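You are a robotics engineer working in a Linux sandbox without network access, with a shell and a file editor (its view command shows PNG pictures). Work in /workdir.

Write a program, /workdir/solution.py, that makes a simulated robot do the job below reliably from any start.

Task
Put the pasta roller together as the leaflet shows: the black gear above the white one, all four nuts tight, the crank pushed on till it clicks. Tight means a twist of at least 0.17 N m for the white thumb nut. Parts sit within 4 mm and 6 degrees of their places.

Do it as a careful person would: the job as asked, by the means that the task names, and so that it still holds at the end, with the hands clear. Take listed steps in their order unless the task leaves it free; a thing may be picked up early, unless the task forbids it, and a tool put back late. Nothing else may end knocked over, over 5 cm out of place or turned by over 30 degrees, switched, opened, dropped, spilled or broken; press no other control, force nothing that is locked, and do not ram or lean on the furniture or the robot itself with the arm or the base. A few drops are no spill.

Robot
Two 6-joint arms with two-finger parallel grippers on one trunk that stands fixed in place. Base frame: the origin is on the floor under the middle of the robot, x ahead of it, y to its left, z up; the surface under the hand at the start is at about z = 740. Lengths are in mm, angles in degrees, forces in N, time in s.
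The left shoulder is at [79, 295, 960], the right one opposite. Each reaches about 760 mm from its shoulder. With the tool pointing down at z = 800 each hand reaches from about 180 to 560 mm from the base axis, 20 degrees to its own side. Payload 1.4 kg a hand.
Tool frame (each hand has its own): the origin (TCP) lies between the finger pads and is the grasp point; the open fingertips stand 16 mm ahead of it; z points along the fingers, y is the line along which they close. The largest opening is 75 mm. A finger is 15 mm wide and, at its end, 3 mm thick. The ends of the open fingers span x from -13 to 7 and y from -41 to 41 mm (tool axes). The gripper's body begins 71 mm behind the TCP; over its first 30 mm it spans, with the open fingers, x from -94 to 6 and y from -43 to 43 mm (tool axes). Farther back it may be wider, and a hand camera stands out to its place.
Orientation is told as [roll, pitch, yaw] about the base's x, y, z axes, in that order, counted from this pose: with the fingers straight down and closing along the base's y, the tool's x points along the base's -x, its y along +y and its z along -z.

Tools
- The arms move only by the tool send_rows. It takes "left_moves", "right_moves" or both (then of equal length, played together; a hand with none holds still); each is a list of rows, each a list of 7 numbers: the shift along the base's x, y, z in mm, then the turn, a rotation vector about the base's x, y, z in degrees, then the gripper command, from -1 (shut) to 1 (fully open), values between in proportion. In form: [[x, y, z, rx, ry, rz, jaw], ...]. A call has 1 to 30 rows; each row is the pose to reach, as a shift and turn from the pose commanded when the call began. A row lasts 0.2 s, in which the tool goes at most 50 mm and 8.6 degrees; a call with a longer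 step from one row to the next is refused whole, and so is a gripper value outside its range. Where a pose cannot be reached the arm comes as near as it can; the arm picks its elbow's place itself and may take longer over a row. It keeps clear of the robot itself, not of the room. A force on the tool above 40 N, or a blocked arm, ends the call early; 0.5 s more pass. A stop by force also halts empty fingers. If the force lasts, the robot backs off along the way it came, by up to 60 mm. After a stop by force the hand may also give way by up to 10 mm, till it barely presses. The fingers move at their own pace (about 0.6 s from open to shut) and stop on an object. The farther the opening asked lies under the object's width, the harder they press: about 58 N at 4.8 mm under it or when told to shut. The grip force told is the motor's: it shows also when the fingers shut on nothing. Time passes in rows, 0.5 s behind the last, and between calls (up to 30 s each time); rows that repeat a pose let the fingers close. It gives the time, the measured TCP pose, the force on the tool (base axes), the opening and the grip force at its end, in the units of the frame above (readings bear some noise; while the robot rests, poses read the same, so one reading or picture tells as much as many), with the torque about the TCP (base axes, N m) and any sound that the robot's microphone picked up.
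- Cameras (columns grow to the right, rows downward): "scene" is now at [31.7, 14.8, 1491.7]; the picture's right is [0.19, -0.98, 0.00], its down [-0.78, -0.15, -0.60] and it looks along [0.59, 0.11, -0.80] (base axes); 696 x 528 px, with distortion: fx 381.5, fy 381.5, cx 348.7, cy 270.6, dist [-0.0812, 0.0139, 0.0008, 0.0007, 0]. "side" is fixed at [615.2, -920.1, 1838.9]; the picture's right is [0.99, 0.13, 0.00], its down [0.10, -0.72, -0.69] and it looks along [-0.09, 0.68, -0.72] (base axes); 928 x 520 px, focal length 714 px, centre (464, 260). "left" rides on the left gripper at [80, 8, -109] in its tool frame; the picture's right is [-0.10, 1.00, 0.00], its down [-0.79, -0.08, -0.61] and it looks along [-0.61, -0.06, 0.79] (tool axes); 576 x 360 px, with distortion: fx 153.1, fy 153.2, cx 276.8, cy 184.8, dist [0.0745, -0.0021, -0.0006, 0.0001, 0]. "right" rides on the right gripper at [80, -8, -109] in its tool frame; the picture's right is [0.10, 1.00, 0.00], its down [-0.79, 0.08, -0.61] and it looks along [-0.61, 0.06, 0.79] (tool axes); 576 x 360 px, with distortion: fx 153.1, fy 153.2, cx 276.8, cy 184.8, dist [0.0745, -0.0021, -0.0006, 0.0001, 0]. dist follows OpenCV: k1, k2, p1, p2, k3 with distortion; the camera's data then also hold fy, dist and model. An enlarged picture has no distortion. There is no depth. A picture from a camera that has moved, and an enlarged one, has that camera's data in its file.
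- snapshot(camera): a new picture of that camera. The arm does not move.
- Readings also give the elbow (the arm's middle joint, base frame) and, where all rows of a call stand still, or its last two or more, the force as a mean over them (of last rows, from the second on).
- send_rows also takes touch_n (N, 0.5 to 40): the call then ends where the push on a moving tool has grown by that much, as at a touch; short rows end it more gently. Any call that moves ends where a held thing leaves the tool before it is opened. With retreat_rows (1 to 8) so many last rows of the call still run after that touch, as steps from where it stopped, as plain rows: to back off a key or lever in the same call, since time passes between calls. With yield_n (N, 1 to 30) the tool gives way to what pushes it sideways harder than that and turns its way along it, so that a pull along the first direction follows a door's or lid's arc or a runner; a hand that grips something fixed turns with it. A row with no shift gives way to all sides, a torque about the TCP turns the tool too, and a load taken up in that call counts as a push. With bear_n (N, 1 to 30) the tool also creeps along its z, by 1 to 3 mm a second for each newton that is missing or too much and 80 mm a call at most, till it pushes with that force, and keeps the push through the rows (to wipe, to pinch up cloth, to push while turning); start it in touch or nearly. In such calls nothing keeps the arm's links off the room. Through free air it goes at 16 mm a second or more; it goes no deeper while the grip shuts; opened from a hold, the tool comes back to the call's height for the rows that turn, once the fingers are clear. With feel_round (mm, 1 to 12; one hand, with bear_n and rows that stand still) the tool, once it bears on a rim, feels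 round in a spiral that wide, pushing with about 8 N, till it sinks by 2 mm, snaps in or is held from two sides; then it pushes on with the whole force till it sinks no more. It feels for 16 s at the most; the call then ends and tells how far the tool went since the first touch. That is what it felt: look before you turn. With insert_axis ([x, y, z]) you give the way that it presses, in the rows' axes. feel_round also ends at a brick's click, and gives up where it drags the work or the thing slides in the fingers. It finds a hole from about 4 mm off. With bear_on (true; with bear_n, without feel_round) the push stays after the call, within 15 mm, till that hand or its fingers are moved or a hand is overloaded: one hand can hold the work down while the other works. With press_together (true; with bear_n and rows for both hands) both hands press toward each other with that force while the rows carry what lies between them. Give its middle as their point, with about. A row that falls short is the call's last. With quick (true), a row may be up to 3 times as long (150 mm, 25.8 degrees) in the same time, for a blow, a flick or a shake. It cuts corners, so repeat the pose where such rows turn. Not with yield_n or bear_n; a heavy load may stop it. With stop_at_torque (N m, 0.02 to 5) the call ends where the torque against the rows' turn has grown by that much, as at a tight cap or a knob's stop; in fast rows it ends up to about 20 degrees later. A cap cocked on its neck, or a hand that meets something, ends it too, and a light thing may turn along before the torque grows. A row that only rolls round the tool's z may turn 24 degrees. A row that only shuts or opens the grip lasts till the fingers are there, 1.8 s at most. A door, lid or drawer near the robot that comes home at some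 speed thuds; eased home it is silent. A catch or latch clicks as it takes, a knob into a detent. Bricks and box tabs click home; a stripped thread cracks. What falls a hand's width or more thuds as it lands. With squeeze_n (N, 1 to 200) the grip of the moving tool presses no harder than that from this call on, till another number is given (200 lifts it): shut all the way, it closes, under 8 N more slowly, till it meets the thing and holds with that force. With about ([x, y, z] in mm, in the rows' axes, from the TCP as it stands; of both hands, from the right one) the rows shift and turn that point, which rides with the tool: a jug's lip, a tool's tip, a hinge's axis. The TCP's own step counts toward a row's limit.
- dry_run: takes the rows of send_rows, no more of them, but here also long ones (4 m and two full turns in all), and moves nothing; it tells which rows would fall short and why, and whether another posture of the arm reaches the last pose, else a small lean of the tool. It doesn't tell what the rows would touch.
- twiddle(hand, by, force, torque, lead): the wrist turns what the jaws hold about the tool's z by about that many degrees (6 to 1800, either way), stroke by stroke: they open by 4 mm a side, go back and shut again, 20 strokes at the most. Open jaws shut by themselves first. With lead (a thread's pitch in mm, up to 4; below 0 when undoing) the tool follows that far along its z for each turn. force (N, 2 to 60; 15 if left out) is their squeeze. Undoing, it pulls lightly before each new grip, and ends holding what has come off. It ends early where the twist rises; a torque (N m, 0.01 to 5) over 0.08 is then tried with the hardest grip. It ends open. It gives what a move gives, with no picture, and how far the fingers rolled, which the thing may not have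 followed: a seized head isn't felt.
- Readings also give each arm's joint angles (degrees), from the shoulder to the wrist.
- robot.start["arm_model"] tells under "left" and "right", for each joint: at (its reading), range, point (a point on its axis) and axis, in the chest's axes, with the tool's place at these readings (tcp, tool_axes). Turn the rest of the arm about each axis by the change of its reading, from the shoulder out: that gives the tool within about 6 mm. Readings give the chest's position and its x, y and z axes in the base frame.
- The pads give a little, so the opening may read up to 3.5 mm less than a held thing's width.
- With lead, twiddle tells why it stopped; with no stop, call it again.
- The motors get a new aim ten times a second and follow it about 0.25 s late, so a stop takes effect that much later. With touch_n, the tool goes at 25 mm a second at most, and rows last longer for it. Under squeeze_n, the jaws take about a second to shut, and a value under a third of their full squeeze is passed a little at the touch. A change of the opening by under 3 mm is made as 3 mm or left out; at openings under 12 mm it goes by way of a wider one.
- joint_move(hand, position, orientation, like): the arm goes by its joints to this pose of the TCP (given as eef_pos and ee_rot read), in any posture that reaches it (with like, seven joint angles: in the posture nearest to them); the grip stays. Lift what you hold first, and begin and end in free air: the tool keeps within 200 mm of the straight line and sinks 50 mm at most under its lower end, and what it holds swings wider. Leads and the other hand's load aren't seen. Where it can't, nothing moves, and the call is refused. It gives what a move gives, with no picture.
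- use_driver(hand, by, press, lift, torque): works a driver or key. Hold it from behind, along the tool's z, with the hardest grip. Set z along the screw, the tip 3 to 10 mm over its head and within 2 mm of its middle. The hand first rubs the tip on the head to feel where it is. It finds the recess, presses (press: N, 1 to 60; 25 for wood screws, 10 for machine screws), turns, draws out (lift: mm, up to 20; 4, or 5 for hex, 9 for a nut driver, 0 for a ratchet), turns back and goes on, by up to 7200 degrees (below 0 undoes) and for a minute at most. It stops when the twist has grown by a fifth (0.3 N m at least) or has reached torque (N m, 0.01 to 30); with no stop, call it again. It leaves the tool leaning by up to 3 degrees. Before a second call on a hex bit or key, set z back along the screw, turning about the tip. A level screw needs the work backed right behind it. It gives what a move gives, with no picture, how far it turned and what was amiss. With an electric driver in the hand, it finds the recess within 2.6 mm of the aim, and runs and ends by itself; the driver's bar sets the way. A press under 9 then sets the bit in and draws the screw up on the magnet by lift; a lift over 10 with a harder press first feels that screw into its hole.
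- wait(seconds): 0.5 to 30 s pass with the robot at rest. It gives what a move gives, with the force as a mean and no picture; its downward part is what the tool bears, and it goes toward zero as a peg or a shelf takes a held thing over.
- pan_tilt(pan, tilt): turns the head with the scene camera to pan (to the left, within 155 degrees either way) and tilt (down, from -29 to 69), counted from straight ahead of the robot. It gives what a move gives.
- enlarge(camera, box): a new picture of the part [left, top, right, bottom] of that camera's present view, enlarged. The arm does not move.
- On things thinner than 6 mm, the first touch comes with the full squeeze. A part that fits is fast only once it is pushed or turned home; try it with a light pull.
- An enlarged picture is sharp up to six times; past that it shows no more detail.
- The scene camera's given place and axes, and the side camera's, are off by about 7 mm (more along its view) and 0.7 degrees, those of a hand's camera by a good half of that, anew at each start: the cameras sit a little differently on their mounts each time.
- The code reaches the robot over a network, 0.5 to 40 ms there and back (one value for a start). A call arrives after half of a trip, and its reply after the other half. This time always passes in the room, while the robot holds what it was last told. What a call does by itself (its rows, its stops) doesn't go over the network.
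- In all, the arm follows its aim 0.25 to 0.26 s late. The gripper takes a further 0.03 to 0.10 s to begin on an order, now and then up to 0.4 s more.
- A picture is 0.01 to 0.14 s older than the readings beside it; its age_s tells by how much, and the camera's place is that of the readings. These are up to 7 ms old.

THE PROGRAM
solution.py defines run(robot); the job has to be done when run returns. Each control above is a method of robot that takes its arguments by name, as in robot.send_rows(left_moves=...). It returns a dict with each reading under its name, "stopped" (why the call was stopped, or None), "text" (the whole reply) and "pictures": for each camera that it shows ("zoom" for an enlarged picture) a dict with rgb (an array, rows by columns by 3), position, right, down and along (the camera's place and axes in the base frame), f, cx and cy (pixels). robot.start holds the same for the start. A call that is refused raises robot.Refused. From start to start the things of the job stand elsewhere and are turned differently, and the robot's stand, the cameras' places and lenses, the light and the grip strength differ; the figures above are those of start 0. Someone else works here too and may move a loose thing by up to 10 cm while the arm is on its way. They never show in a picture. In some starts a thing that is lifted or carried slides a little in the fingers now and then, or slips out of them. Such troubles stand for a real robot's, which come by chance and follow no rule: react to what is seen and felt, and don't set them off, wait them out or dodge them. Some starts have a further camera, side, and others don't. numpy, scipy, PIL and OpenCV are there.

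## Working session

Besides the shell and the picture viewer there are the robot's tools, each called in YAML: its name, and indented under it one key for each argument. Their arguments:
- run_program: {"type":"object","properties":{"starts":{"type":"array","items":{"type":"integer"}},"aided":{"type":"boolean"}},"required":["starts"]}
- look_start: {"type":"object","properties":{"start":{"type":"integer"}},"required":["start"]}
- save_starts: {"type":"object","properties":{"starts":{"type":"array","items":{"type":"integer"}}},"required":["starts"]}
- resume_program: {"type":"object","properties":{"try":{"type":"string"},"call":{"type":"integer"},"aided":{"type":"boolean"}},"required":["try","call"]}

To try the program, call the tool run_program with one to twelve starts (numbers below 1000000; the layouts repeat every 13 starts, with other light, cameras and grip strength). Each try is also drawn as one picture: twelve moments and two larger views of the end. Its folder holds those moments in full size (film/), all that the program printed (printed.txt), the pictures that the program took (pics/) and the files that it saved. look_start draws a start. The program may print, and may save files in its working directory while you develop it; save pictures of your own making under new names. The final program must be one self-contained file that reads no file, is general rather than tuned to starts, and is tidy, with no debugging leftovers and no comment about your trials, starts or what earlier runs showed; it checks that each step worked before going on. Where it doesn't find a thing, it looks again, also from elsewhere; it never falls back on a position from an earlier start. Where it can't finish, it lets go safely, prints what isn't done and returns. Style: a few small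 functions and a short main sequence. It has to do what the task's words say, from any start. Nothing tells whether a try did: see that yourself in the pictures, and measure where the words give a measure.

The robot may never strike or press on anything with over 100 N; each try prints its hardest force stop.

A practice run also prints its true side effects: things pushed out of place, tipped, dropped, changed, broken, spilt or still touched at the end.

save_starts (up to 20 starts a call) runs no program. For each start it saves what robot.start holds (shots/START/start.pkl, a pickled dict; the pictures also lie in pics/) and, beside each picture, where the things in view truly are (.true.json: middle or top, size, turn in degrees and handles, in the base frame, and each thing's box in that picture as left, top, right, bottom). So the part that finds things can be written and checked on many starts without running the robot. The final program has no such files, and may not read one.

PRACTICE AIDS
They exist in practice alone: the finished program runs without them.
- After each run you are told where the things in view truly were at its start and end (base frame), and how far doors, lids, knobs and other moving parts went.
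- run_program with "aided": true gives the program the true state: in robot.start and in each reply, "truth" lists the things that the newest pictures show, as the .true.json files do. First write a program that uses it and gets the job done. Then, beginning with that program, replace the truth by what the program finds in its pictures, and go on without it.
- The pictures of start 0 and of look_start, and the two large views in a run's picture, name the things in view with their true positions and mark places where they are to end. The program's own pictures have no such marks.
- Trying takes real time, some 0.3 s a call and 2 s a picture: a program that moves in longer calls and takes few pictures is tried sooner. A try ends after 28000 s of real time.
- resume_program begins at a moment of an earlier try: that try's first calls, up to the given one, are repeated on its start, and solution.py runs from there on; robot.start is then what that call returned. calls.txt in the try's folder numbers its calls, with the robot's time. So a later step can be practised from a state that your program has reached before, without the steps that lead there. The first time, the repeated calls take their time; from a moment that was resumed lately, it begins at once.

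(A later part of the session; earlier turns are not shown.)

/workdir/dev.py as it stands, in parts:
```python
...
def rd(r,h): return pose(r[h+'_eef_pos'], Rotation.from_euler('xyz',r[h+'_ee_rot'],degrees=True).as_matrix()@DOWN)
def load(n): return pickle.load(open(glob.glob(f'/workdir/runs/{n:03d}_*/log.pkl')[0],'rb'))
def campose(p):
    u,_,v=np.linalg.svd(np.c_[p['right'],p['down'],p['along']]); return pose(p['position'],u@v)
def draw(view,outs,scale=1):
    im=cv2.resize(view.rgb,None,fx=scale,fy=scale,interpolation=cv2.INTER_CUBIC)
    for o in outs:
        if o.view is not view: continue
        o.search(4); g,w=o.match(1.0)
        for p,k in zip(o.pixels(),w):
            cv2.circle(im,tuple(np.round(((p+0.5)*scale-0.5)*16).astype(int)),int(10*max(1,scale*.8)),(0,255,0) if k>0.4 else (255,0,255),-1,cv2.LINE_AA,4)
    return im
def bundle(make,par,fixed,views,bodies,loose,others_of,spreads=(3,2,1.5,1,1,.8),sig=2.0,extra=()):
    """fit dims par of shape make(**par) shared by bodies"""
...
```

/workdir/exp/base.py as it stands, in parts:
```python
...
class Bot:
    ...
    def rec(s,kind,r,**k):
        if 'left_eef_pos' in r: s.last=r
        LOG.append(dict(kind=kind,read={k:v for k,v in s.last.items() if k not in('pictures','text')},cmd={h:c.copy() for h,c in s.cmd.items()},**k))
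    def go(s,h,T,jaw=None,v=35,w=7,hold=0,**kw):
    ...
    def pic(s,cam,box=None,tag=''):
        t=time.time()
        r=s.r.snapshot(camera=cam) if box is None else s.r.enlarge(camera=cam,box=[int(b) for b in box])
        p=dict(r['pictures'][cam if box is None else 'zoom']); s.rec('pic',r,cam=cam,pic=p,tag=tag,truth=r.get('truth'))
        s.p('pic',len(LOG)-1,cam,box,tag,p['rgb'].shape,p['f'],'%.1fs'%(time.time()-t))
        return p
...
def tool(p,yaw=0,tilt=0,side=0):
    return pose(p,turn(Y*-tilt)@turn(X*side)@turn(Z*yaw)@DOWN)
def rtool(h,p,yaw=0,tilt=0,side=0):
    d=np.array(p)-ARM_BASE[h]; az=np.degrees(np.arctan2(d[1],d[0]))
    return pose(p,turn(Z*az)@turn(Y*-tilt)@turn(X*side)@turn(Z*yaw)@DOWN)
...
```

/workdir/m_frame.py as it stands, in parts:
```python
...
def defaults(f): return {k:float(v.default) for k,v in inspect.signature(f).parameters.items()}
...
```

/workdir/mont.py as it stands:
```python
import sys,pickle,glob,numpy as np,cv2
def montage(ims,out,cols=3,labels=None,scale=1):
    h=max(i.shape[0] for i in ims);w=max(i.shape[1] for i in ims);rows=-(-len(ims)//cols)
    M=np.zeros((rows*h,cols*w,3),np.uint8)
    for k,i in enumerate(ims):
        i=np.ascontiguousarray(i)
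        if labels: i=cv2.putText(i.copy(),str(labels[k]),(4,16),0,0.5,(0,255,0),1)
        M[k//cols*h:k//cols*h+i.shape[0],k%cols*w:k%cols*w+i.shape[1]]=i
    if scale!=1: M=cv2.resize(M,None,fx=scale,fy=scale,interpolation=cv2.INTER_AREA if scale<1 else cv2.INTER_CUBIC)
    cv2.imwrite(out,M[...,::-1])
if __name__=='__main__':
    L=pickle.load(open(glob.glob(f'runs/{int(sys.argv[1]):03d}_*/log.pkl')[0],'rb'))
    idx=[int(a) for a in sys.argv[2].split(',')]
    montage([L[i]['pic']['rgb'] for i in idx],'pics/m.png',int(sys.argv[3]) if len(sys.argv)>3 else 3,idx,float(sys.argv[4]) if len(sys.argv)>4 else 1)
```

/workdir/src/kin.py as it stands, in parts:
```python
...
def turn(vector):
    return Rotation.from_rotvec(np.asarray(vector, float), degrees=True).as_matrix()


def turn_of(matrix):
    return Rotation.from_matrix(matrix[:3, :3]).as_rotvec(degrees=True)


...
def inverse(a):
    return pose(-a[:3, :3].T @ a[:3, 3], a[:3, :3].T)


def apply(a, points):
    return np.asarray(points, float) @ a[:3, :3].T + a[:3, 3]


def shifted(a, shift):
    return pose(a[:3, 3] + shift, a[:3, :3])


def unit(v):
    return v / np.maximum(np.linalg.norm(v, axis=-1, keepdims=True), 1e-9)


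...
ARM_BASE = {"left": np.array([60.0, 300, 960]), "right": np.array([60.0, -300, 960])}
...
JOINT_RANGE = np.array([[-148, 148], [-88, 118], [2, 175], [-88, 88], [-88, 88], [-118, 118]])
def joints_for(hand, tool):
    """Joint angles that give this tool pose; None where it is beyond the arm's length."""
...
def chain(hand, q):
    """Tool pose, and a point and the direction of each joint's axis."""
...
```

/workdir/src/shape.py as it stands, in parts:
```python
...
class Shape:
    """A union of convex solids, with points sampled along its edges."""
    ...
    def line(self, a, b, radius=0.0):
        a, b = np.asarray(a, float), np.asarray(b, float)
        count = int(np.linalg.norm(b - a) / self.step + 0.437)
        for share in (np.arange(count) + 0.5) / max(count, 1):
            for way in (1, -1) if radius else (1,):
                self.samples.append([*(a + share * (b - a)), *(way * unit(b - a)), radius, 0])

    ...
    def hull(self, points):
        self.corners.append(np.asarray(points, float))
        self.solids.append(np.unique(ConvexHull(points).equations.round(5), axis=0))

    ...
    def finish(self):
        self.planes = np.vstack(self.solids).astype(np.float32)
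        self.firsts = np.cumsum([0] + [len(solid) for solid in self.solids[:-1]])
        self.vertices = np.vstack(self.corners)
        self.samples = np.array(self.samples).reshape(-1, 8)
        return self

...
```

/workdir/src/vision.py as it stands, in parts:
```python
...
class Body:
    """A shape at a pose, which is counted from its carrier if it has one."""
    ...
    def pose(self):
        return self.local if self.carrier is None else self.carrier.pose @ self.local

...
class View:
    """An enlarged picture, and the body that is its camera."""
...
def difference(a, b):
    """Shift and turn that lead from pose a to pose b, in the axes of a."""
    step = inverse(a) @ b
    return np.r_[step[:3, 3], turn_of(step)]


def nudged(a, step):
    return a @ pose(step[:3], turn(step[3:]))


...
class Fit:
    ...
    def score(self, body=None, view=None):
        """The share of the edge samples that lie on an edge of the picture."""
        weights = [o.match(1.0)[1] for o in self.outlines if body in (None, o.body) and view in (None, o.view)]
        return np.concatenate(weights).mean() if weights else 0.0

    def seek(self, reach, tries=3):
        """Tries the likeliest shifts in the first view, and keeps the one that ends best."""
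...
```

```bash
cd /workdir && cat m_arm2.py exp/e2.py && python m_finger.py && python - <<'E'
from dev import *
for n in (3,4,5):
    L=load(n)
    for h in ARM_BASE:
        A=[];B=[]
        for e in L:
            if e['kind']!='go' or e['hand']!=h: continue
            T=rd(e['read'],h); qc=joints_for(h,e['cmd'][h]); q=joints_for(h,T)
            if q is None or qc is None: continue
            _,p,a=chain(h,q); F=np.array(e['read'][h+'_contact_force']); M=np.array(e['read'][h+'_moment'])
            tau=(np.cross(a,(T[:3,3]-p)/1000)@F+a@M); A.append(np.radians(qc-q));B.append(tau)
        if len(A)<5: continue
        A=np.array(A);B=np.array(B)
        print(n,h,len(A),'K',np.array([np.polyfit(A[:,j],-B[:,j],1)[0] for j in range(6)]),'corr',np.array([np.corrcoef(A[:,j],-B[:,j])[0,1] for j in range(6)]))
        print('   lag mean',np.degrees(np.median(A,0)),'sd',np.degrees(A.std(0)),'tau sd',B.std(0))
E
```

```text
from dev import *
from m_frame import hand_bodies
L=load(4); B=start_truth(1); out=[]; E=np.eye(4); F=[b for b in B if b.name=='frame'][0]
from scipy.optimize import least_squares
x=np.zeros(6); M=mount('left')
def model(x,T): return chain('left',joints_for('left',T)+x)[0]@M
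for i,e in enumerate(L):
    if e['kind']!='pic' or e['cam']!='left': continue
    T=rd(e['read'],'left'); cam=Body('cam',None,model(x,T)); v=View(e['pic'],cam)
    f=Fit([v],[b for b in B if b.pose[1,3]>0],{cam:[10]*3+[3]*3},hand_bodies(cam,'left',e['read']['left_grip_width'])).seek(60,5).refine()
    x=least_squares(lambda y:np.r_[difference(model(y,T),cam.pose)/[1,1,1,.2,.2,.2],(y-x)/2],x).x
    out.append((e['tag'],e['cmd']['left'],T,campose(e['pic']),cam.pose,e['read']))
    print(i,e['tag'],'%.2f'%f.score(),'cmd',e['cmd']['left'][:3,3].round(),'read-cmd',T[:3,3]-e['cmd']['left'][:3,3],'pic-read',((campose(e['pic'])@inverse(M))[:3,3]-T[:3,3]).round(1),'true-pic',((cam.pose@inverse(M))[:3,3]-(campose(e['pic'])@inverse(M))[:3,3]).round(1),turn_of(cam.pose@inverse(campose(e['pic']))).round(1))
pickle.dump(out,open('arm2.pkl','wb'))
def aim(b,h,p,half=120):
    c=rd(b.last,h); s=1 if h=='left' else -1
    C=c@pose([80,8*s,-109],np.array([[-.1*s,1,0],[-.79,-.08*s,-.61],[-.61,-.06*s,.79]]).T)
    l=apply(inverse(C),p); u,v=l[:2]/l[2]*153+[277,185]; u=np.clip(u,half,576-half); v=np.clip(v,half*.625,360-half*.625)
    return [u-half,v-half*.625,u+half,v+half*.625]
BOX=[157,70,397,220]
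def poses():
    rng=np.random.default_rng(1); out=[]
    for c in [(440,150,945)]*7+[(450,420,870)]*6+[(400,150,945)]*3:
        while 1:
            T=rtool('left',c+rng.uniform(-1,1,3)*[70,50,10],rng.uniform(-70,70),rng.uniform(-3,25),rng.uniform(-12,12)); q=joints_for('left',T)
            if q is not None and (q>JOINT_RANGE[:,0]+25).all() and (q<JOINT_RANGE[:,1]-8).all(): break
        out.append(T)
    return out
def main(b):
    h='left'
    for yaw in (0,90):
        b.go(h,rtool(h,[400,120,1180],yaw,100,0),jaw=0,hold=2)
        p=b.last['pictures']['scene'] if 0 else b.r.start['pictures']['scene']
        l=(np.array(b.last['left_eef_pos'])-p['position']+[-40,20,0])@np.c_[p['right'],p['down'],p['along']]; u,v=l[:2]/l[2]*p['f']+[p['cx'],p['cy']]
        b.pic('scene',[u-75,v-57,u+75,v+57],'finger')
    b.go(h,rtool(h,[330,200,1000],0,20,0),jaw=1)
    T=rtool(h,[440,160,935],20,10,0)
    for j in (-1,-.3,1):
        b.go(h,T,jaw=j,hold=4); b.pic(h,BOX,'jaw')
    for d in [(0,2,0),(0,4,0),(0,8,0),(0,14,0),(0,12,0),(0,10,0),(0,7,0),(0,4,0),(0,0,0),(3,0,0),(6,0,0),(12,0,0),(9,0,0),(6,0,0),(0,0,0),(0,0,-4),(0,0,-8),(0,0,-16),(0,0,-12),(0,0,-8),(0,0,-4),(0,0,4)]:
        b.go(h,shifted(T,d),hold=1); b.pic(h,BOX,'step')
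    for T in poses():
        if (T[1,3]>300)!=(b.cmd[h][1,3]>300): b.go(h,rtool(h,[400,330,930],0,10,0))
        b.go(h,T,hold=1,v=45,w=8); b.pic(h,BOX,'rand')
37.9 0.3288649494076506 [-10.93  -9.41 -14.63   2.23  -0.72  -0.72]
37.9 0.36176652916962476 [ 2.56 -2.42 12.51 -0.78  2.38  1.49]
25.9 0.48198652720669916 [ 1.68 -0.56  2.92  0.   -0.91 -0.02]
74.9 0.3222268170523702 [ 0.58  6.96 -2.59 -0.16 -0.05  0.28]
75.0 0.29462144107791716 [-2.26  2.5  -1.74  0.02 -0.04  0.02]
75.0 0.2532800975669743 [ 1.19  1.84  1.66 -0.06  0.02 -0.12]
a0=1.43(±1.1), a1=6.19(±1.1), a2=8.77(±1.1), a3=7.88(±1.1), b0=-8.88(±1.1), b1=-19.27(±1.2), b2=-29.68(±1.2), b3=-83.04(±1.3), t0=2.32, t1=5.67(±0.2), t2=9.23(±0.2), t3=39.20(±0.3), r1=-0.92(±1.2), r2=-1.40(±1.1), r3=-9.71(±1.2), z1=5.90(±0.3), z2=-10.08(±0.4) score 0.51
[  74.22   11.73 -103.93]
[  75.3     7.07 -106.69]
[  73.8    -6.2  -104.19]
3 left 19 K [-1.91 -5.49  5.64 -4.4   0.99 -0.37] corr [-0.05 -0.29  0.25 -0.2   0.1  -0.04]
   lag mean [-0.37  0.48 -1.53  1.93  0.35  0.44] sd [0.47 1.43 2.68 2.06 0.59 0.5 ] tau sd [0.29 0.48 1.07 0.78 0.1  0.09]
3 right 15 K [ 34.3  -25.98  57.95   2.59   0.51   0.15] corr [ 0.45 -0.69  0.53  0.03  0.02  0.01]
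   lag mean [ 0.13  0.13  0.02 -0.36 -0.19 -0.13] sd [0.28 0.84 0.7  0.8  0.29 0.51] tau sd [0.37 0.55 1.32 1.07 0.13 0.12]
4 left 46 K [ 35.82 -32.12  84.66 -64.86   0.73   1.77] corr [ 0.52 -0.55  0.71 -0.57  0.04  0.14]
   lag mean [-0.   -0.53  0.43 -0.16 -0.1   0.41] sd [0.21 0.6  0.59 0.43 0.3  0.39] tau sd [0.25 0.61 1.23 0.86 0.1  0.09]
5 left 13 K [ 73.96 -22.95 133.13  20.37  11.66   8.42] corr [ 0.99 -0.7   0.94  0.91  0.99  0.98]
   lag mean [-0.97 -0.99  0.58  4.52 -0.33 -0.28] sd [1.74 1.26 0.88 3.5  3.85 2.73] tau sd [2.25 0.72 2.18 1.36 0.79 0.41]
```

View /workdir/pics/m.png

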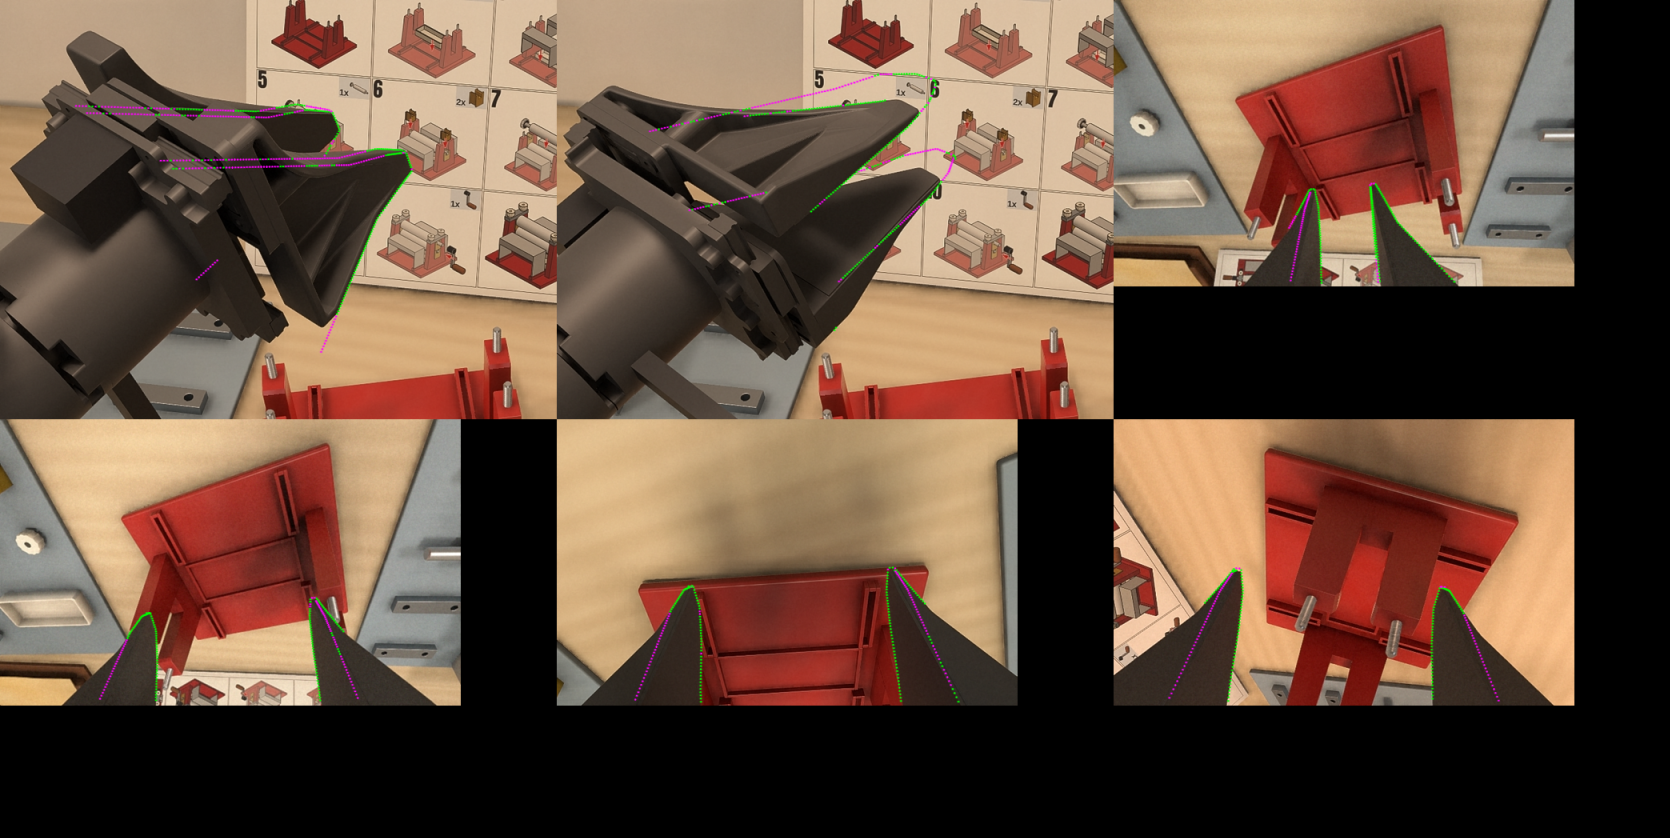

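```bash
cd /workdir && cat > t7.py <<'E'
from dev import *
from scipy.optimize import least_squares
D=pickle.load(open('arm2.pkl','rb')); D=[d for d in D if d[0]=='rand']
M=pose([79.9,7.9,-109.4],turn([-28.42,-31.38,91.76]))
def model(x,d,use):
    x=x*use; q=joints_for('left',d[2]); lag=joints_for('left',d[1])-q
    T,p,a=chain('left',q); com=[(p[1]+p[2])/2,(p[2]+p[3])/2,apply(T,[-44,0,-130])]; m=[1.,1.,1.2]
    tau=np.array([sum(mm*np.cross(a[j],(c-p[j])/1000)[2]*-9.81 for c,mm in list(zip(com,m))[min(max(j-1,0),2):]) for j in range(6)])
    return pose(x[6:9],turn([x[9],x[10],0]))@chain('left',q+x[:6]+x[17:23]*tau+x[23:29]*np.tanh((lag-[0,-.4,.35,-.2,0,0])/.15))[0]@nudged(M,x[11:17])
sig=np.r_[[4]*6,[5]*3,.5,.5,[3]*3,[.4]*3,[.5]*6,[.3]*6]
for name,idx in (('offs',range(6)),('+mount',[*range(6),*range(11,17)]),('+base',range(17)),('+mount+sag',[*range(6),*range(11,23)]),('+mount+back',[*range(6),*range(11,17),*range(23,29)]),('+mount+sag+back',[*range(6),*range(11,29)])):
    use=np.zeros(29);use[list(idx)]=1
    f=lambda x:np.array([difference(model(x,d,use),d[4]) for d in D])
    s=least_squares(lambda x:np.r_[(f(x)/[.7,.7,.7,.15,.15,.15]).ravel(),x/sig],np.zeros(29))
    print(name,np.sqrt((f(s.x)**2).mean(0)),'\n   ',s.x[use>0])
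E
python t7.py
cat > t8.py <<'E'
from dev import *
eye=np.array([31.7,14.8,1491.7]); rng=np.random.default_rng(0)
for name,ax in (('+y',Y),('-y',-Y),('+x',X),('-x',-X),('+z',Z)):
    best=None
    for k in range(6000):
        c=rng.uniform([230,-50,1050],[420,250,1200]); d=unit(eye-c)
        if (c+(740-c[2])/d[2]*d)[0]>650: continue
        R=turn(d*rng.uniform(0,360))@Rotation.align_vectors([d],[ax])[0].as_matrix()
        T=pose(c-R@[-10,0,-40],R); q=joints_for('left',T)
        if q is None or (q<JOINT_RANGE[:,0]+12).any() or (q>JOINT_RANGE[:,1]-12).any(): continue
        cost=np.linalg.norm(eye-c)+.5*abs(q[3:]).sum()+abs(q[1])
        if best is None or cost<best[0]: best=(cost,q,c)
    print(name,best)
E
python t8.py
```

```text
offs [2.33 3.01 1.42 0.42 0.2  0.45] 
    [ 1.5  -0.43  1.4  -1.32 -3.03  2.09]
+mount [1.7  2.36 1.06 0.42 0.2  0.45] 
    [ 1.76 -1.08  0.58  0.05 -3.22  1.8  -2.21 -4.9   6.25  0.15  0.1   0.16]
+base [0.55 0.93 0.9  0.17 0.2  0.19] 
    [ 0.68  1.14  0.68 -0.84 -3.28  2.83 22.22 10.09 -0.07  0.13 -1.37 -0.69 -3.27  2.61 -0.15  0.14  0.1 ]
+mount+sag [1.61 1.81 0.87 0.5  0.17 0.41] 
    [ 1.72 -2.11 -4.43  0.2  -3.27  1.83 -1.71 -5.43  7.28  0.18  0.2   0.21 -0.    0.12  1.15  0.15 -0.17  0.  ]
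+mount+back [1.65 2.34 0.93 0.43 0.18 0.41] 
    [ 1.76 -1.08  0.6   0.04 -3.23  1.82 -2.01 -4.71  6.35  0.16  0.14  0.18 -0.12 -0.05  0.02 -0.04  0.08 -0.08]
+mount+sag+back [1.46 1.78 0.77 0.5  0.17 0.37] 
    [ 1.73 -2.53 -4.01  0.18 -3.26  1.84 -1.54 -5.27  7.56  0.18  0.22  0.22 -0.    0.17  1.06  0.34 -0.1  -0.   -0.15 -0.    0.13  0.04  0.07 -0.05]
+y None
-y (np.float64(435.66656543215777), array([-36.25, -17.52, 116.56,   1.66, -59.22,  47.67]), array([ 232.33,   23.16, 1188.25]))
+x (np.float64(479.4462672131792), array([-31.79,  -0.51,  94.05,  63.07, -69.82,  84.36]), array([ 243.74,   32.92, 1188.65]))
-x (np.float64(430.3720833630506), array([-62.75, -18.12, 138.72, -54.  ,  -1.31, -26.97]), array([ 243.06,  -28.04, 1189.69]))
+z None
```

```bash
cd /workdir && cat > exp/e5.py <<'E'
def jgo(b,h,q,jaw):
    q0=joints_for(h,b.cmd[h]); n=int(np.ceil(abs(q-q0).sum()/7))
    P=[chain(h,q0+(q-q0)*i/n)[0] for i in range(1,n+1)]
    for k in range(0,n,30):
        c=b.cmd[h]
        r=b.r.send_rows(**{h+'_moves':[[*map(float,p[:3,3]-c[:3,3]),*map(float,turn_of(p@inverse(c))),jaw] for p in P[k:k+30]]})
        b.cmd[h]=P[k:k+30][-1]; b.rec('go',r,hand=h); b.p(r['stopped'],joints_for(h,rd(r,h))-joints_for(h,b.cmd[h]))
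    b.jaw[h]=jaw
def main(b):
    h='left'
    b.go(h,tool([230,450,1000]))
    r=b.r.pan_tilt(pan=0,tilt=62); b.p(r['text'],r['pictures'].keys())
    p=b.pic('scene')
    for q in ([-36.25,-17.52,116.56,1.66,-59.22,47.67],[-36.25,-17.52,116.56,1.66,-59.22,2],[-36.25,-17.52,116.56,1.66,-59.22,-42.3],[-36.25,-17.52,116.56,1.66,-59.22,100],[-31.79,-0.51,94.05,63.07,-69.82,84.36]):
        jgo(b,h,np.array(q),0.3)
        for c,w in (([-10,0,-70],130),([-25,0,-25],66)):
            l=(apply(rd(b.last,h),c)-p['position'])@np.c_[p['right'],p['down'],p['along']]; u,v=l[:2]/l[2]*p['f']+[p['cx'],p['cy']]
            b.pic('scene',[u-w*1.3,v-w,u+w*1.3,v+w],'finger')
    jgo(b,h,joints_for(h,rtool(h,[300,330,900])),1)
    for j in (1,.3,-.3,-.8):
        b.go(h,b.cmd[h],jaw=j,hold=3); b.pic(h,[145,115,409,280],'jaw')
    r=b.r.joint_move(hand=h,position=b.last['left_eef_pos'],orientation=b.last['left_ee_rot']); b.p(r['text']); b.cmd[h]=rd(b.last,h)
    b.go(h,shifted(b.cmd[h],[0,0,-110]),hold=1)
    for k in range(14):
        b.go(h,shifted(b.cmd[h],[0,0,-4]))
    b.pic(h,[145,115,409,280],'touch')
    try:
        r=b.r.joint_move(hand=h,position=b.last['left_eef_pos'],orientation=b.last['left_ee_rot']); b.p(r['text']); b.cmd[h]=rd(b.last,h)
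    except b.r.Refused as e: b.p('refused',e)
    r=b.go(h,shifted(b.cmd[h],[0,0,50])); b.p(r['text'])
E
cat src/kin.py exp/base.py exp/e5.py > solution.py
```

```text
(no output)
```

run_program:
  starts: [1]
  aided: true

```text
start 1: the program ran to its end; ended at 54 s after 48 calls; force stops 0; side effects: none; picture: runs/007_start1/film.png
truly, at the start (base frame, mm): red roller frame middle [535.0, 151.0, 808.0], turned -74.0 degrees; white-geared roller middle [434.0, 436.0, 770.0], turned 0.0 degrees; feed table middle [580.0, 490.0, 785.0], turned -90.0 degrees; bridge plate middle [580.0, 355.0, 753.0], turned 0.0 degrees; black-geared roller middle [504.0, 426.0, 770.0], turned 0.0 degrees; feed table middle [668.0, 490.0, 785.0], turned -90.0 degrees; bridge plate middle [660.0, 355.0, 753.0], turned 0.0 degrees; brass bearing block middle [427.0, -78.0, 765.0], turned -86.0 degrees; brass bearing block middle [431.0, -144.0, 765.0], turned -86.0 degrees; brass bearing block middle [435.0, -210.0, 765.0], turned -86.0 degrees; brass bearing block middle [439.0, -275.0, 765.0], turned -86.0 degrees; flour tray middle [589.0, -107.0, 758.0], turned -86.0 degrees; white thumb nut middle [494.0, -74.0, 756.0], turned 94.0 degrees; white thumb nut middle [498.0, -140.0, 756.0], turned 94.0 degrees; white thumb nut middle [502.0, -205.0, 756.0], turned 94.0 degrees; white thumb nut middle [506.0, -271.0, 756.0], turned 94.0 degrees
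truly, at the end (base frame, mm): red roller frame middle [535.0, 151.0, 808.0], turned -74.0 degrees; white-geared roller middle [434.0, 436.0, 770.0], turned 0.0 degrees; feed table middle [580.0, 490.0, 785.0], turned -90.0 degrees; bridge plate middle [580.0, 355.0, 753.0], turned 0.0 degrees; black-geared roller middle [504.0, 426.0, 770.0], turned 0.0 degrees; feed table middle [668.0, 490.0, 785.0], turned -90.0 degrees; bridge plate middle [660.0, 355.0, 753.0], turned 0.0 degrees; brass bearing block middle [427.0, -78.0, 765.0], turned -86.0 degrees; brass bearing block middle [431.0, -144.0, 765.0], turned -86.0 degrees; brass bearing block middle [435.0, -210.0, 765.0], turned -86.0 degrees; brass bearing block middle [439.0, -275.0, 765.0], turned -86.0 degrees; flour tray middle [589.0, -107.0, 758.0], turned -86.0 degrees; white thumb nut middle [494.0, -74.0, 756.0], turned 94.0 degrees; white thumb nut middle [498.0, -140.0, 756.0], turned 94.0 degrees; white thumb nut middle [502.0, -205.0, 756.0], turned 94.0 degrees; white thumb nut middle [506.0, -271.0, 756.0], turned 94.0 degrees
```

```bash
cd /workdir && grep -v '^right_\|^chest\|elbow\|joint angles' runs/007_start1/log.txt | cut -c1-200; python - <<'E'
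from dev import *
L=load(7); P=[e for e in L if e['kind']=='pic']
g=lambda im:(255*(im/255.)**.6).astype(np.uint8)
montage([g(P[i]['pic']['rgb']) for i in (0,1,3,5,7,9)],'pics/m1.png',3,scale=.85)
montage([g(P[i]['pic']['rgb']) for i in (2,4,6,10)],'pics/m2.png',2,scale=1)
E
```

```text
left t 1.0 to [ 230.  450. 1000.] err [ 1.4  4.2 -0.5] [ 0.6  0.1 -0.3] F [1.2, 1.8, 0.4] q [-35.2, -1.8, 0.0, 102.0, 79.5, 90.5, -35.4] w 74.9 None 1.6s
time_s: 2.2
left_eef_pos: [231.4, 454.1, 999.4]
left_ee_rot: [0.6, 0.1, -0.3]
left_contact_force: [1.0, 1.7, 1.0]
left_moment: [0.03, 0.0, -0.02]
left_grip_width: 74.9
left_finger_force: 0.1
head pan, tilt: [0.0, 62.0] dict_keys([])
pic 1 scene None  (528, 696, 3) 320.8 2.1s
None [ 0.27867241  0.57208986 -0.42565788  0.62305454  0.797628   -0.44620336]
None [ 0.20289884  0.54536289 -0.49653899  0.49400134  0.87649818 -0.36958815]
pic 4 scene [np.float64(133.39993914742888), np.float64(90.54062461626467), np.float64(471.3999391474289), np.float64(350.54062461626467)] finger (524, 696, 3) 609.5 1.8s
pic 5 scene [np.float64(258.3001110789526), np.float64(146.39192329341802), np.float64(429.90011107895265), np.float64(278.391923293418)] finger (524, 696, 3) 1248.9 1.7s
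None [ 0.07827395  0.43663992 -0.33186052  0.12362584  0.07084642  0.45948662]
pic 7 scene [np.float64(136.51302586999412), np.float64(84.5007085698708), np.float64(474.5130258699941), np.float64(344.50070856987077)] finger (524, 696, 3) 609.2 2.4s
pic 8 scene [np.float64(258.73015402091545), np.float64(144.08745330051528), np.float64(430.3301540209155), np.float64(276.0874533005153)] finger (524, 696, 3) 1247.1 1.7s
None [ 0.09117402  0.3787484  -0.49479002  0.35620041  0.18423381  0.21323726]
pic 10 scene [np.float64(139.56473064584713), np.float64(64.95878882338275), np.float64(477.56473064584713), np.float64(324.95878882338275)] finger (524, 696, 3) 605.9 1.7s
pic 11 scene [np.float64(260.0042334977564), np.float64(132.58088673497042), np.float64(431.6042334977564), np.float64(264.5808867349704)] finger (524, 696, 3) 1241.9 1.7s
None [ 0.10667311  0.15102834 -0.22853137  0.1788163  -0.04434144 -0.6237043 ]
pic 13 scene [np.float64(130.4392951931871), np.float64(78.07309628017566), np.float64(468.4392951931871), np.float64(338.07309628017566)] finger (524, 696, 3) 606.9 2.6s
pic 14 scene [np.float64(258.4214228051403), np.float64(140.42941068467928), np.float64(430.02142280514033), np.float64(272.4294106846793)] finger (524, 696, 3) 1245.4 1.6s
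None [-0.40698043 -0.43666063  0.73790439 -1.22708153  0.69532812  0.85033265]
pic 16 scene [np.float64(128.51462757013093), np.float64(76.95688050986911), np.float64(466.5146275701309), np.float64(336.9568805098691)] finger (524, 696, 3) 606.3 1.8s
pic 17 scene [np.float64(246.77246191425195), np.float64(161.05672799122178), np.float64(418.37246191425197), np.float64(293.0567279912218)] finger (524, 696, 3) 1249.8 1.5s
None [-0.22574269 -0.27065397 -0.51284439  0.35449532 -0.3644521   0.3213638 ]
None [ 0.1469738  -0.56716194 -0.53098786  0.49865284 -0.40075355 -0.07198796]
left t 34.9 to [300. 330. 900.] err [ 1.5 -0.3  4.3] [-0.3 -0.5  0.1] F [0.3, -0.5, 1.2] q [-7.2, 5.5, 0.0, 116.3, 57.7, 89.6, 0.0] w 74.9 None 1.5s
pic 21 left [145, 115, 409, 280] jaw (358, 576, 3) 339.9 1.3s
left t 36.4 to [300. 330. 900.] err [ 0.8 -0.1  3.8] [-0.2 -0.4  0.2] F [-0.7, 0.4, 1.5] q [-7.3, 5.5, 0.0, 116.5, 57.6, 89.7, 0.0] w 49.0 None 2.2s
pic 23 left [145, 115, 409, 280] jaw (358, 576, 3) 339.9 1.4s
left t 38.0 to [300. 330. 900.] err [0.5 0.5 3.3] [-0.3 -0.4  0.3] F [-0.8, -0.8, 1.0] q [-7.5, 5.5, 0.0, 116.5, 57.6, 89.6, -0.1] w 25.9 None 2.2s
pic 25 left [145, 115, 409, 280] jaw (358, 576, 3) 339.9 2.3s
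left t 39.5 to [300. 330. 900.] err [0.4 0.9 3.3] [-0.2 -0.3  0.1] F [-0.8, -0.2, 1.0] q [-7.4, 5.5, 0.0, 116.5, 57.6, 89.8, -0.2] w 7.9 None 2.2s
pic 27 left [145, 115, 409, 280] jaw (358, 576, 3) 339.9 1.4s
time_s: 40.2
left_eef_pos: [300.4, 330.6, 903.3]
left_ee_rot: [-0.3, -0.3, 7.2]
left_contact_force: [0.6, 0.0, 0.3]
left_moment: [-0.01, 0.03, 0.0]
left_grip_width: 7.9
left_finger_force: 0.0
head pan, tilt: [0.0, 62.0]
left t 41.8 to [300.4 330.9 793.3] err [2.4 0.1 4.9] [ 0.1 -0.7  0. ] F [0.3, 0.2, 2.0] q [-7.4, 17.7, 0.0, 129.1, 32.2, 89.8, -0.2] w 7.9 None 2.3s
left t 42.5 to [300.4 330.9 789.3] err [ 1.2 -0.1  4.1] [ 0.1 -0.4  0. ] F [0.4, -0.1, 1.6] q [-7.4, 18.5, 0.0, 129.5, 31.3, 89.8, -0.2] w 7.9 None 1.1s
left t 43.2 to [300.4 330.9 785.3] err [ 2.3 -0.5  4. ] [ 0.1 -0.5 -0.1] F [0.0, 0.5, 1.0] q [-7.3, 19.3, 0.0, 129.6, 30.3, 89.8, -0.2] w 7.9 None 1.2s
left t 43.9 to [300.4 330.9 781.3] err [ 1.6 -0.4  4. ] [ 0.1 -0.5 -0.1] F [-0.4, 0.2, 1.6] q [-7.3, 20.0, 0.0, 130.0, 29.3, 89.8, -0.2] w 7.9 None 2.1s
left t 44.6 to [300.4 330.9 777.3] err [ 1.8 -0.1  3.9] [ 0.1 -0.5  0. ] F [0.9, -0.4, 1.0] q [-7.4, 20.7, 0.0, 130.2, 28.3, 89.8, -0.2] w 7.9 None 1.1s
left t 45.4 to [300.4 330.9 773.3] err [ 2.1 -0.7  3.4] [ 0.1 -0.5 -0.1] F [-0.9, -0.6, 2.2] q [-7.3, 21.5, 0.0, 130.4, 27.3, 89.8, -0.2] w 7.9 None 1.1s
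left t 46.1 to [300.4 330.9 769.3] err [ 2.9 -0.1  3.1] [ 0.1 -0.5  0. ] F [-0.4, 0.4, 2.0] q [-7.4, 22.4, 0.0, 130.4, 26.4, 89.8, -0.2] w 7.9 None 1.0s
left t 46.8 to [300.4 330.9 765.3] err [2.5 0.1 3.5] [ 0.1 -0.5  0. ] F [0.1, 0.4, 1.6] q [-7.4, 23.0, 0.0, 130.7, 25.5, 89.8, -0.2] w 7.9 None 1.1s
left t 47.5 to [300.4 330.9 761.3] err [ 2.3 -0.4  3.3] [ 0.  -0.3  0. ] F [0.2, -0.3, 2.6] q [-7.4, 23.9, 0.0, 130.8, 24.7, 89.8, -0.2] w 7.9 None 1.1s
left t 48.2 to [300.4 330.9 757.3] err [2.  0.  3.7] [ 0.1 -0.4  0. ] F [-0.4, -0.7, 1.8] q [-7.4, 24.5, 0.0, 131.1, 23.6, 89.8, -0.2] w 7.9 None 1.0s
left t 49.0 to [300.4 330.9 753.3] err [1.1 0.  3.7] [ 0.1 -0.4  0. ] F [-0.9, 0.1, 1.3] q [-7.4, 25.2, 0.0, 131.4, 22.7, 89.8, -0.2] w 7.9 None 2.1s
left t 49.7 to [300.4 330.9 749.3] err [1.5 0.2 6.6] [ 0.1 -0.4  0.1] F [-1.2, 0.0, 5.6] q [-7.5, 25.4, 0.0, 131.4, 22.4, 89.8, -0.2] w 7.9 None 1.0s
left t 50.4 to [300.4 330.9 745.3] err [ 1.5  0.3 10.3] [ 0.  -0.3  0.1] F [-2.3, -1.4, 9.8] q [-7.5, 25.6, 0.0, 131.3, 22.5, 89.8, -0.2] w 7.9 None 1.2s
left t 51.1 to [300.4 330.9 741.3] err [ 1.5  0.1 14.1] [ 0.  -0.3  0.1] F [-2.5, -0.1, 14.1] q [-7.4, 25.6, 0.0, 131.3, 22.5, 89.8, -0.2] w 7.9 None 1.2s
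left t 51.9 to [300.4 330.9 737.3] err [ 1.4  0.3 18. ] [ 0.  -0.2  0.1] F [-2.5, -0.8, 18.8] q [-7.5, 25.7, 0.0, 131.3, 22.5, 89.8, -0.2] w 7.9 None 1.2s
pic 43 left [145, 115, 409, 280] touch (358, 576, 3) 339.9 1.2s
time_s: 52.6
left_eef_pos: [301.7, 330.9, 756.4]
left_ee_rot: [-0.3, -0.3, 7.2]
left_contact_force: [1.2, 0.4, 1.9]
left_moment: [0.05, -0.02, -0.03]
left_grip_width: 7.9
left_finger_force: 0.1
head pan, tilt: [0.0, 62.0]
left t 53.6 to [301.8 331.2 805.3] err [-2.4 -0.4 -2.2] [-0.2  0.8 -0. ] F [-0.1, -0.3, -3.0] q [-7.5, 17.5, 0.0, 128.3, 34.6, 89.7, -0.2] w 7.9 None 1.4s
time_s: 53.6
left_eef_pos: [299.4, 330.8, 803.1]
left_ee_rot: [-0.3, 0.3, 7.3]
left_contact_force: [-0.1, -0.3, -3.0]
left_moment: [-0.02, -0.05, 0.05]
left_grip_width: 7.9
left_finger_force: 0.0
left joints allow a turn about the tool's z of: [120.0, -120.0]
head pan, tilt: [0.0, 62.0]
```

View /workdir/pics/m1.png

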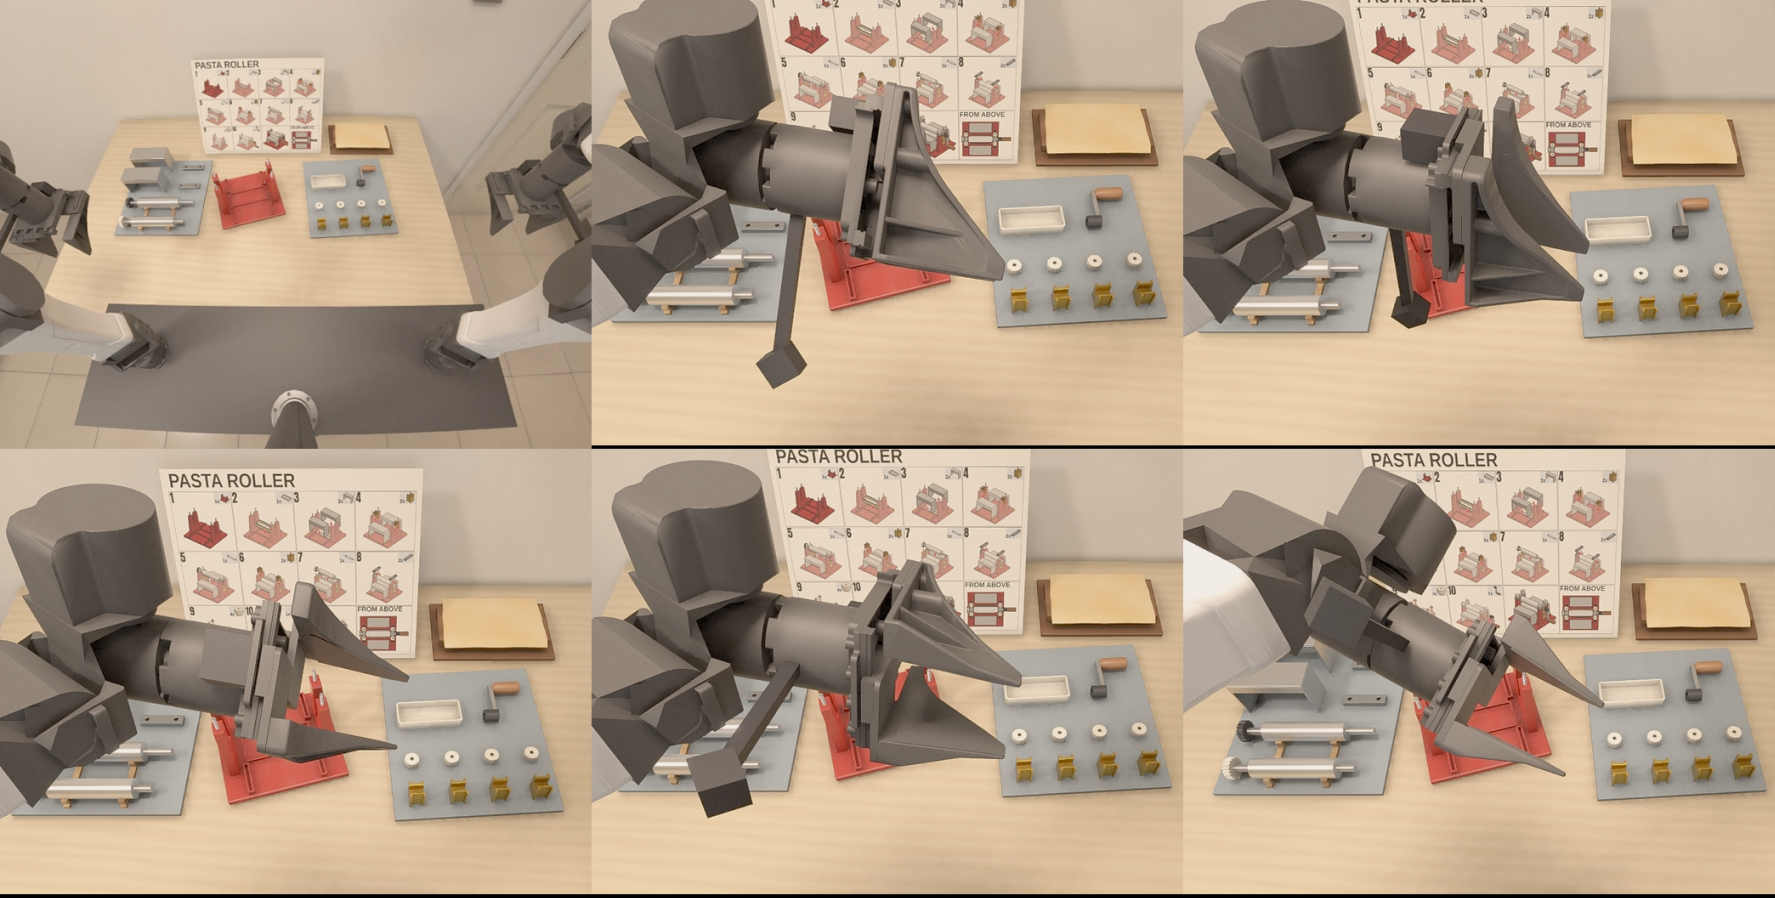

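View /workdir/pics/m2.png

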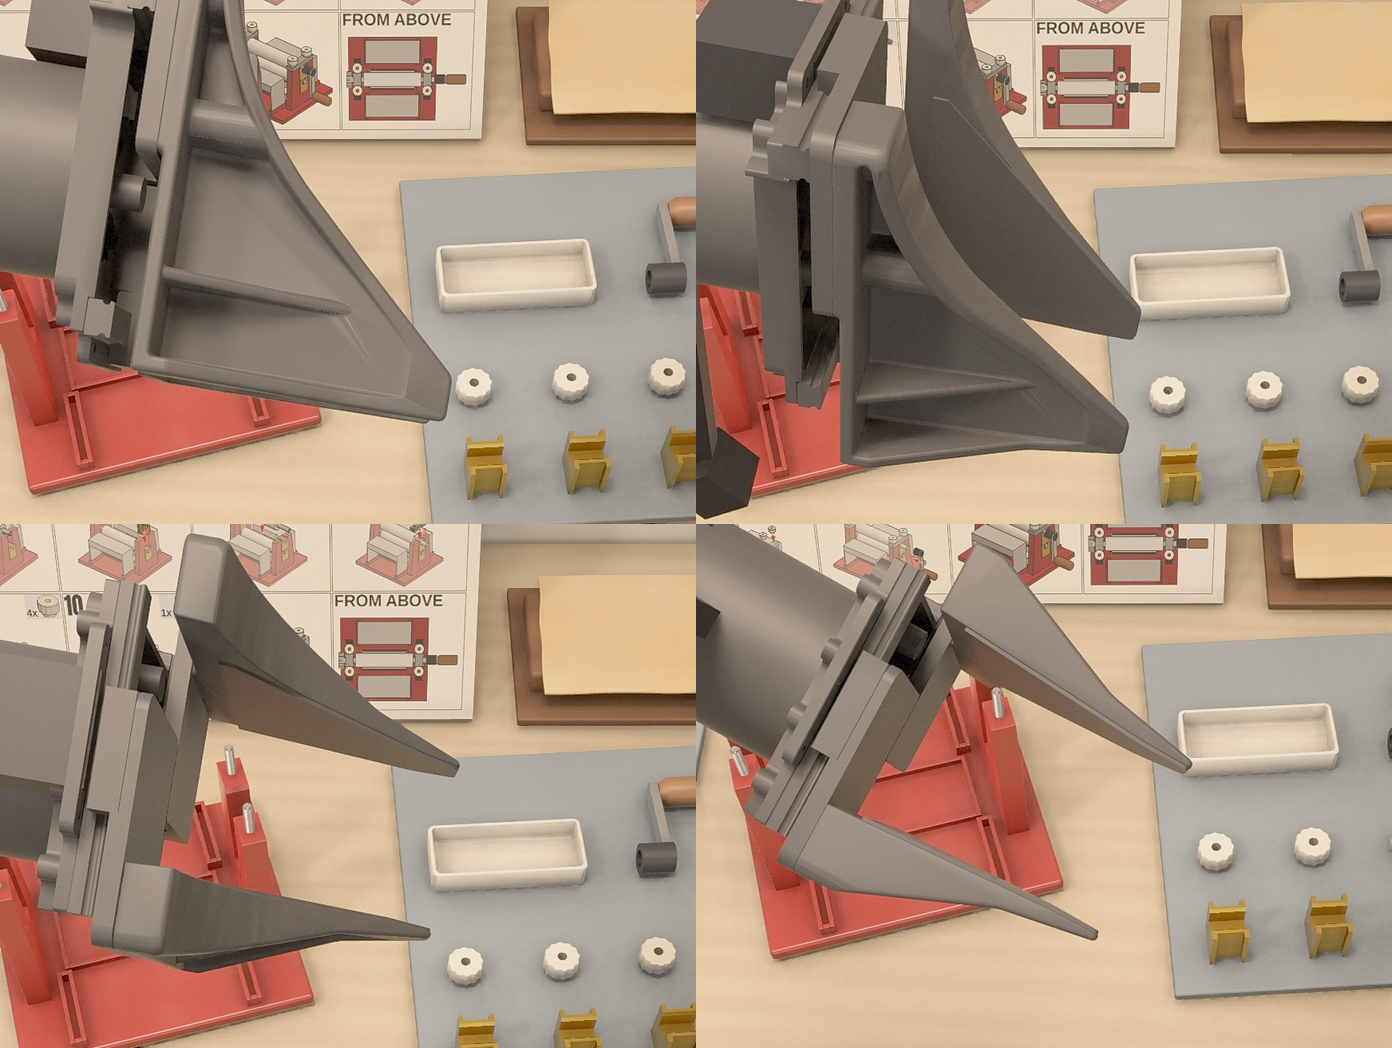

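```bash
cd /workdir && cat > m_finger.py <<'E'
from dev import *
from m_frame import defaults
def finger(a0=6,a1=7,a2=7,a3=7,b0=-6,b1=-8.5,b2=-28,b3=-58,t0=3,t1=3.5,t2=8,t3=24,i1=0,i2=.3,i3=1.2,z2=-10,z3=-48,c=1.,u2=6,u3=18):
    s=Shape(1.2)
    S=[np.array([(a,i,z),(a-c,t,z),(b+c,u,z),(b,i,z)]) for z,a,b,t,u,i in ((16,a0,b0,t0,t0,0),(13.5,a1,b1,t1,t1,i1),(z2,a2,b2,t2,u2,i2),(z3,a3,b3,t3,u3,i3))]
    for p,q in zip(S,S[1:]):
        s.hull(np.r_[p,q])
        for u,v in zip(p,q): s.line(u,v)
    for u,v in zip(S[0],np.roll(S[0],1,0)): s.line(u,v)
    return s.finish()
A=load(7);B=load(3); views=[];loose={};oth={};bodies=[]; cams={}
for e,h in [(A[i],'left') for i in (5,8,11,14,17,21,23,25,27)]+[(B[25],'left'),(B[91],'right')]:
    T=rd(e['read'],h); w=e['read'][h+'_grip_width']
    if e['cam']=='scene':
        T=pose(T[:3,3],chain(h,joints_for(h,T)+[1.5,-.43,1.4,-1.32,-3.2,2.3])[0][:3,:3]); cam=Body('cam',None,campose(e['pic'])); k=tool=Body('t',None,T); loose[tool]=[8]*3+[1.]*3
    else:
        tool=Body('t',None,np.eye(4)); k=cam=cams.setdefault((e['tag'],h),Body('cam',None,inverse(T)@campose(e['pic']))); loose[cam]=[3]*3+[.3]*3
    fb=[Body('f',finger(),pose([0,w/2,0]),tool),Body('f',finger(),pose([0,-w/2,0],np.diag([1.,-1,1])),tool)]
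    v=View(e['pic'],cam); p0=k.local
    f=Fit([v],fb,{k:loose[k]}).seek(70 if e['cam']=='scene' else 25,8); print(w,f.score(),difference(p0,k.local))
    views.append(v);oth[v]=fb;bodies+=fb
par=defaults(finger)
outs=bundle(finger,par,['z3','a1'],views,bodies,loose,oth.get,spreads=(6,5,4,3,3,2,2,1.5,1,1),sig=3)
for k in cams.values(): print(k.local[:3,3],turn_of(k.local))
montage([draw(v,outs) for v in views[:9]],'pics/m.png',3,scale=.8)
E
python m_finger.py
```

```text
49.0 0.6078260181910009 [ 9.39 -2.71 -8.13 -0.11  0.7   0.51]
49.0 0.5223431603569189 [  1.53 -13.41 -10.32   0.61   3.96   1.06]
49.0 0.5295992765018536 [ -6.81 -11.06  -5.91   2.04   3.56   2.02]
49.0 0.5104066023932844 [ 15.71  -2.55 -11.46  -1.6    1.77  -1.77]
49.0 0.5959060565801882 [ 17.59   3.08 -12.25  -1.17  -0.89  -0.02]
74.9 0.6045662021479751 [-0.19 -4.51  5.77  0.16 -0.1   0.07]
49.0 0.6113755230337444 [-0.47  0.    0.77  0.18  0.17 -0.07]
25.9 0.5854032372823359 [-0.12 -0.34  1.39 -0.05  0.04 -0.07]
7.9 0.6308658963567858 [-1.22 -0.1   1.66 -0.02  0.51 -0.44]
75.0 0.6360572029141466 [-2.48 -3.75  2.71 -0.07  0.05  0.23]
75.0 0.618211187200428 [ 1.14 -3.89  5.74  0.07  0.14  0.  ]
a0=7.05, a2=7.39, a3=7.61(±0.2), b0=-2.85(±0.2), b1=-6.03, b2=-28.07(±0.2), b3=-61.39(±0.3), t0=2.89, t1=3.49, t2=7.76, t3=23.01, i1=-0.22, i2=0.77, i3=3.07, z2=-11.30(±0.2), c=0.30, u2=7.82, u3=22.87 score 0.79
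[  81.27    7.6  -103.37] [-28.57 -31.33  91.77]
[  81.87    6.11 -106.35] [-28.83 -31.48  91.82]
[  79.52   -7.63 -104.01] [-30.77 -27.31  80.75]
```

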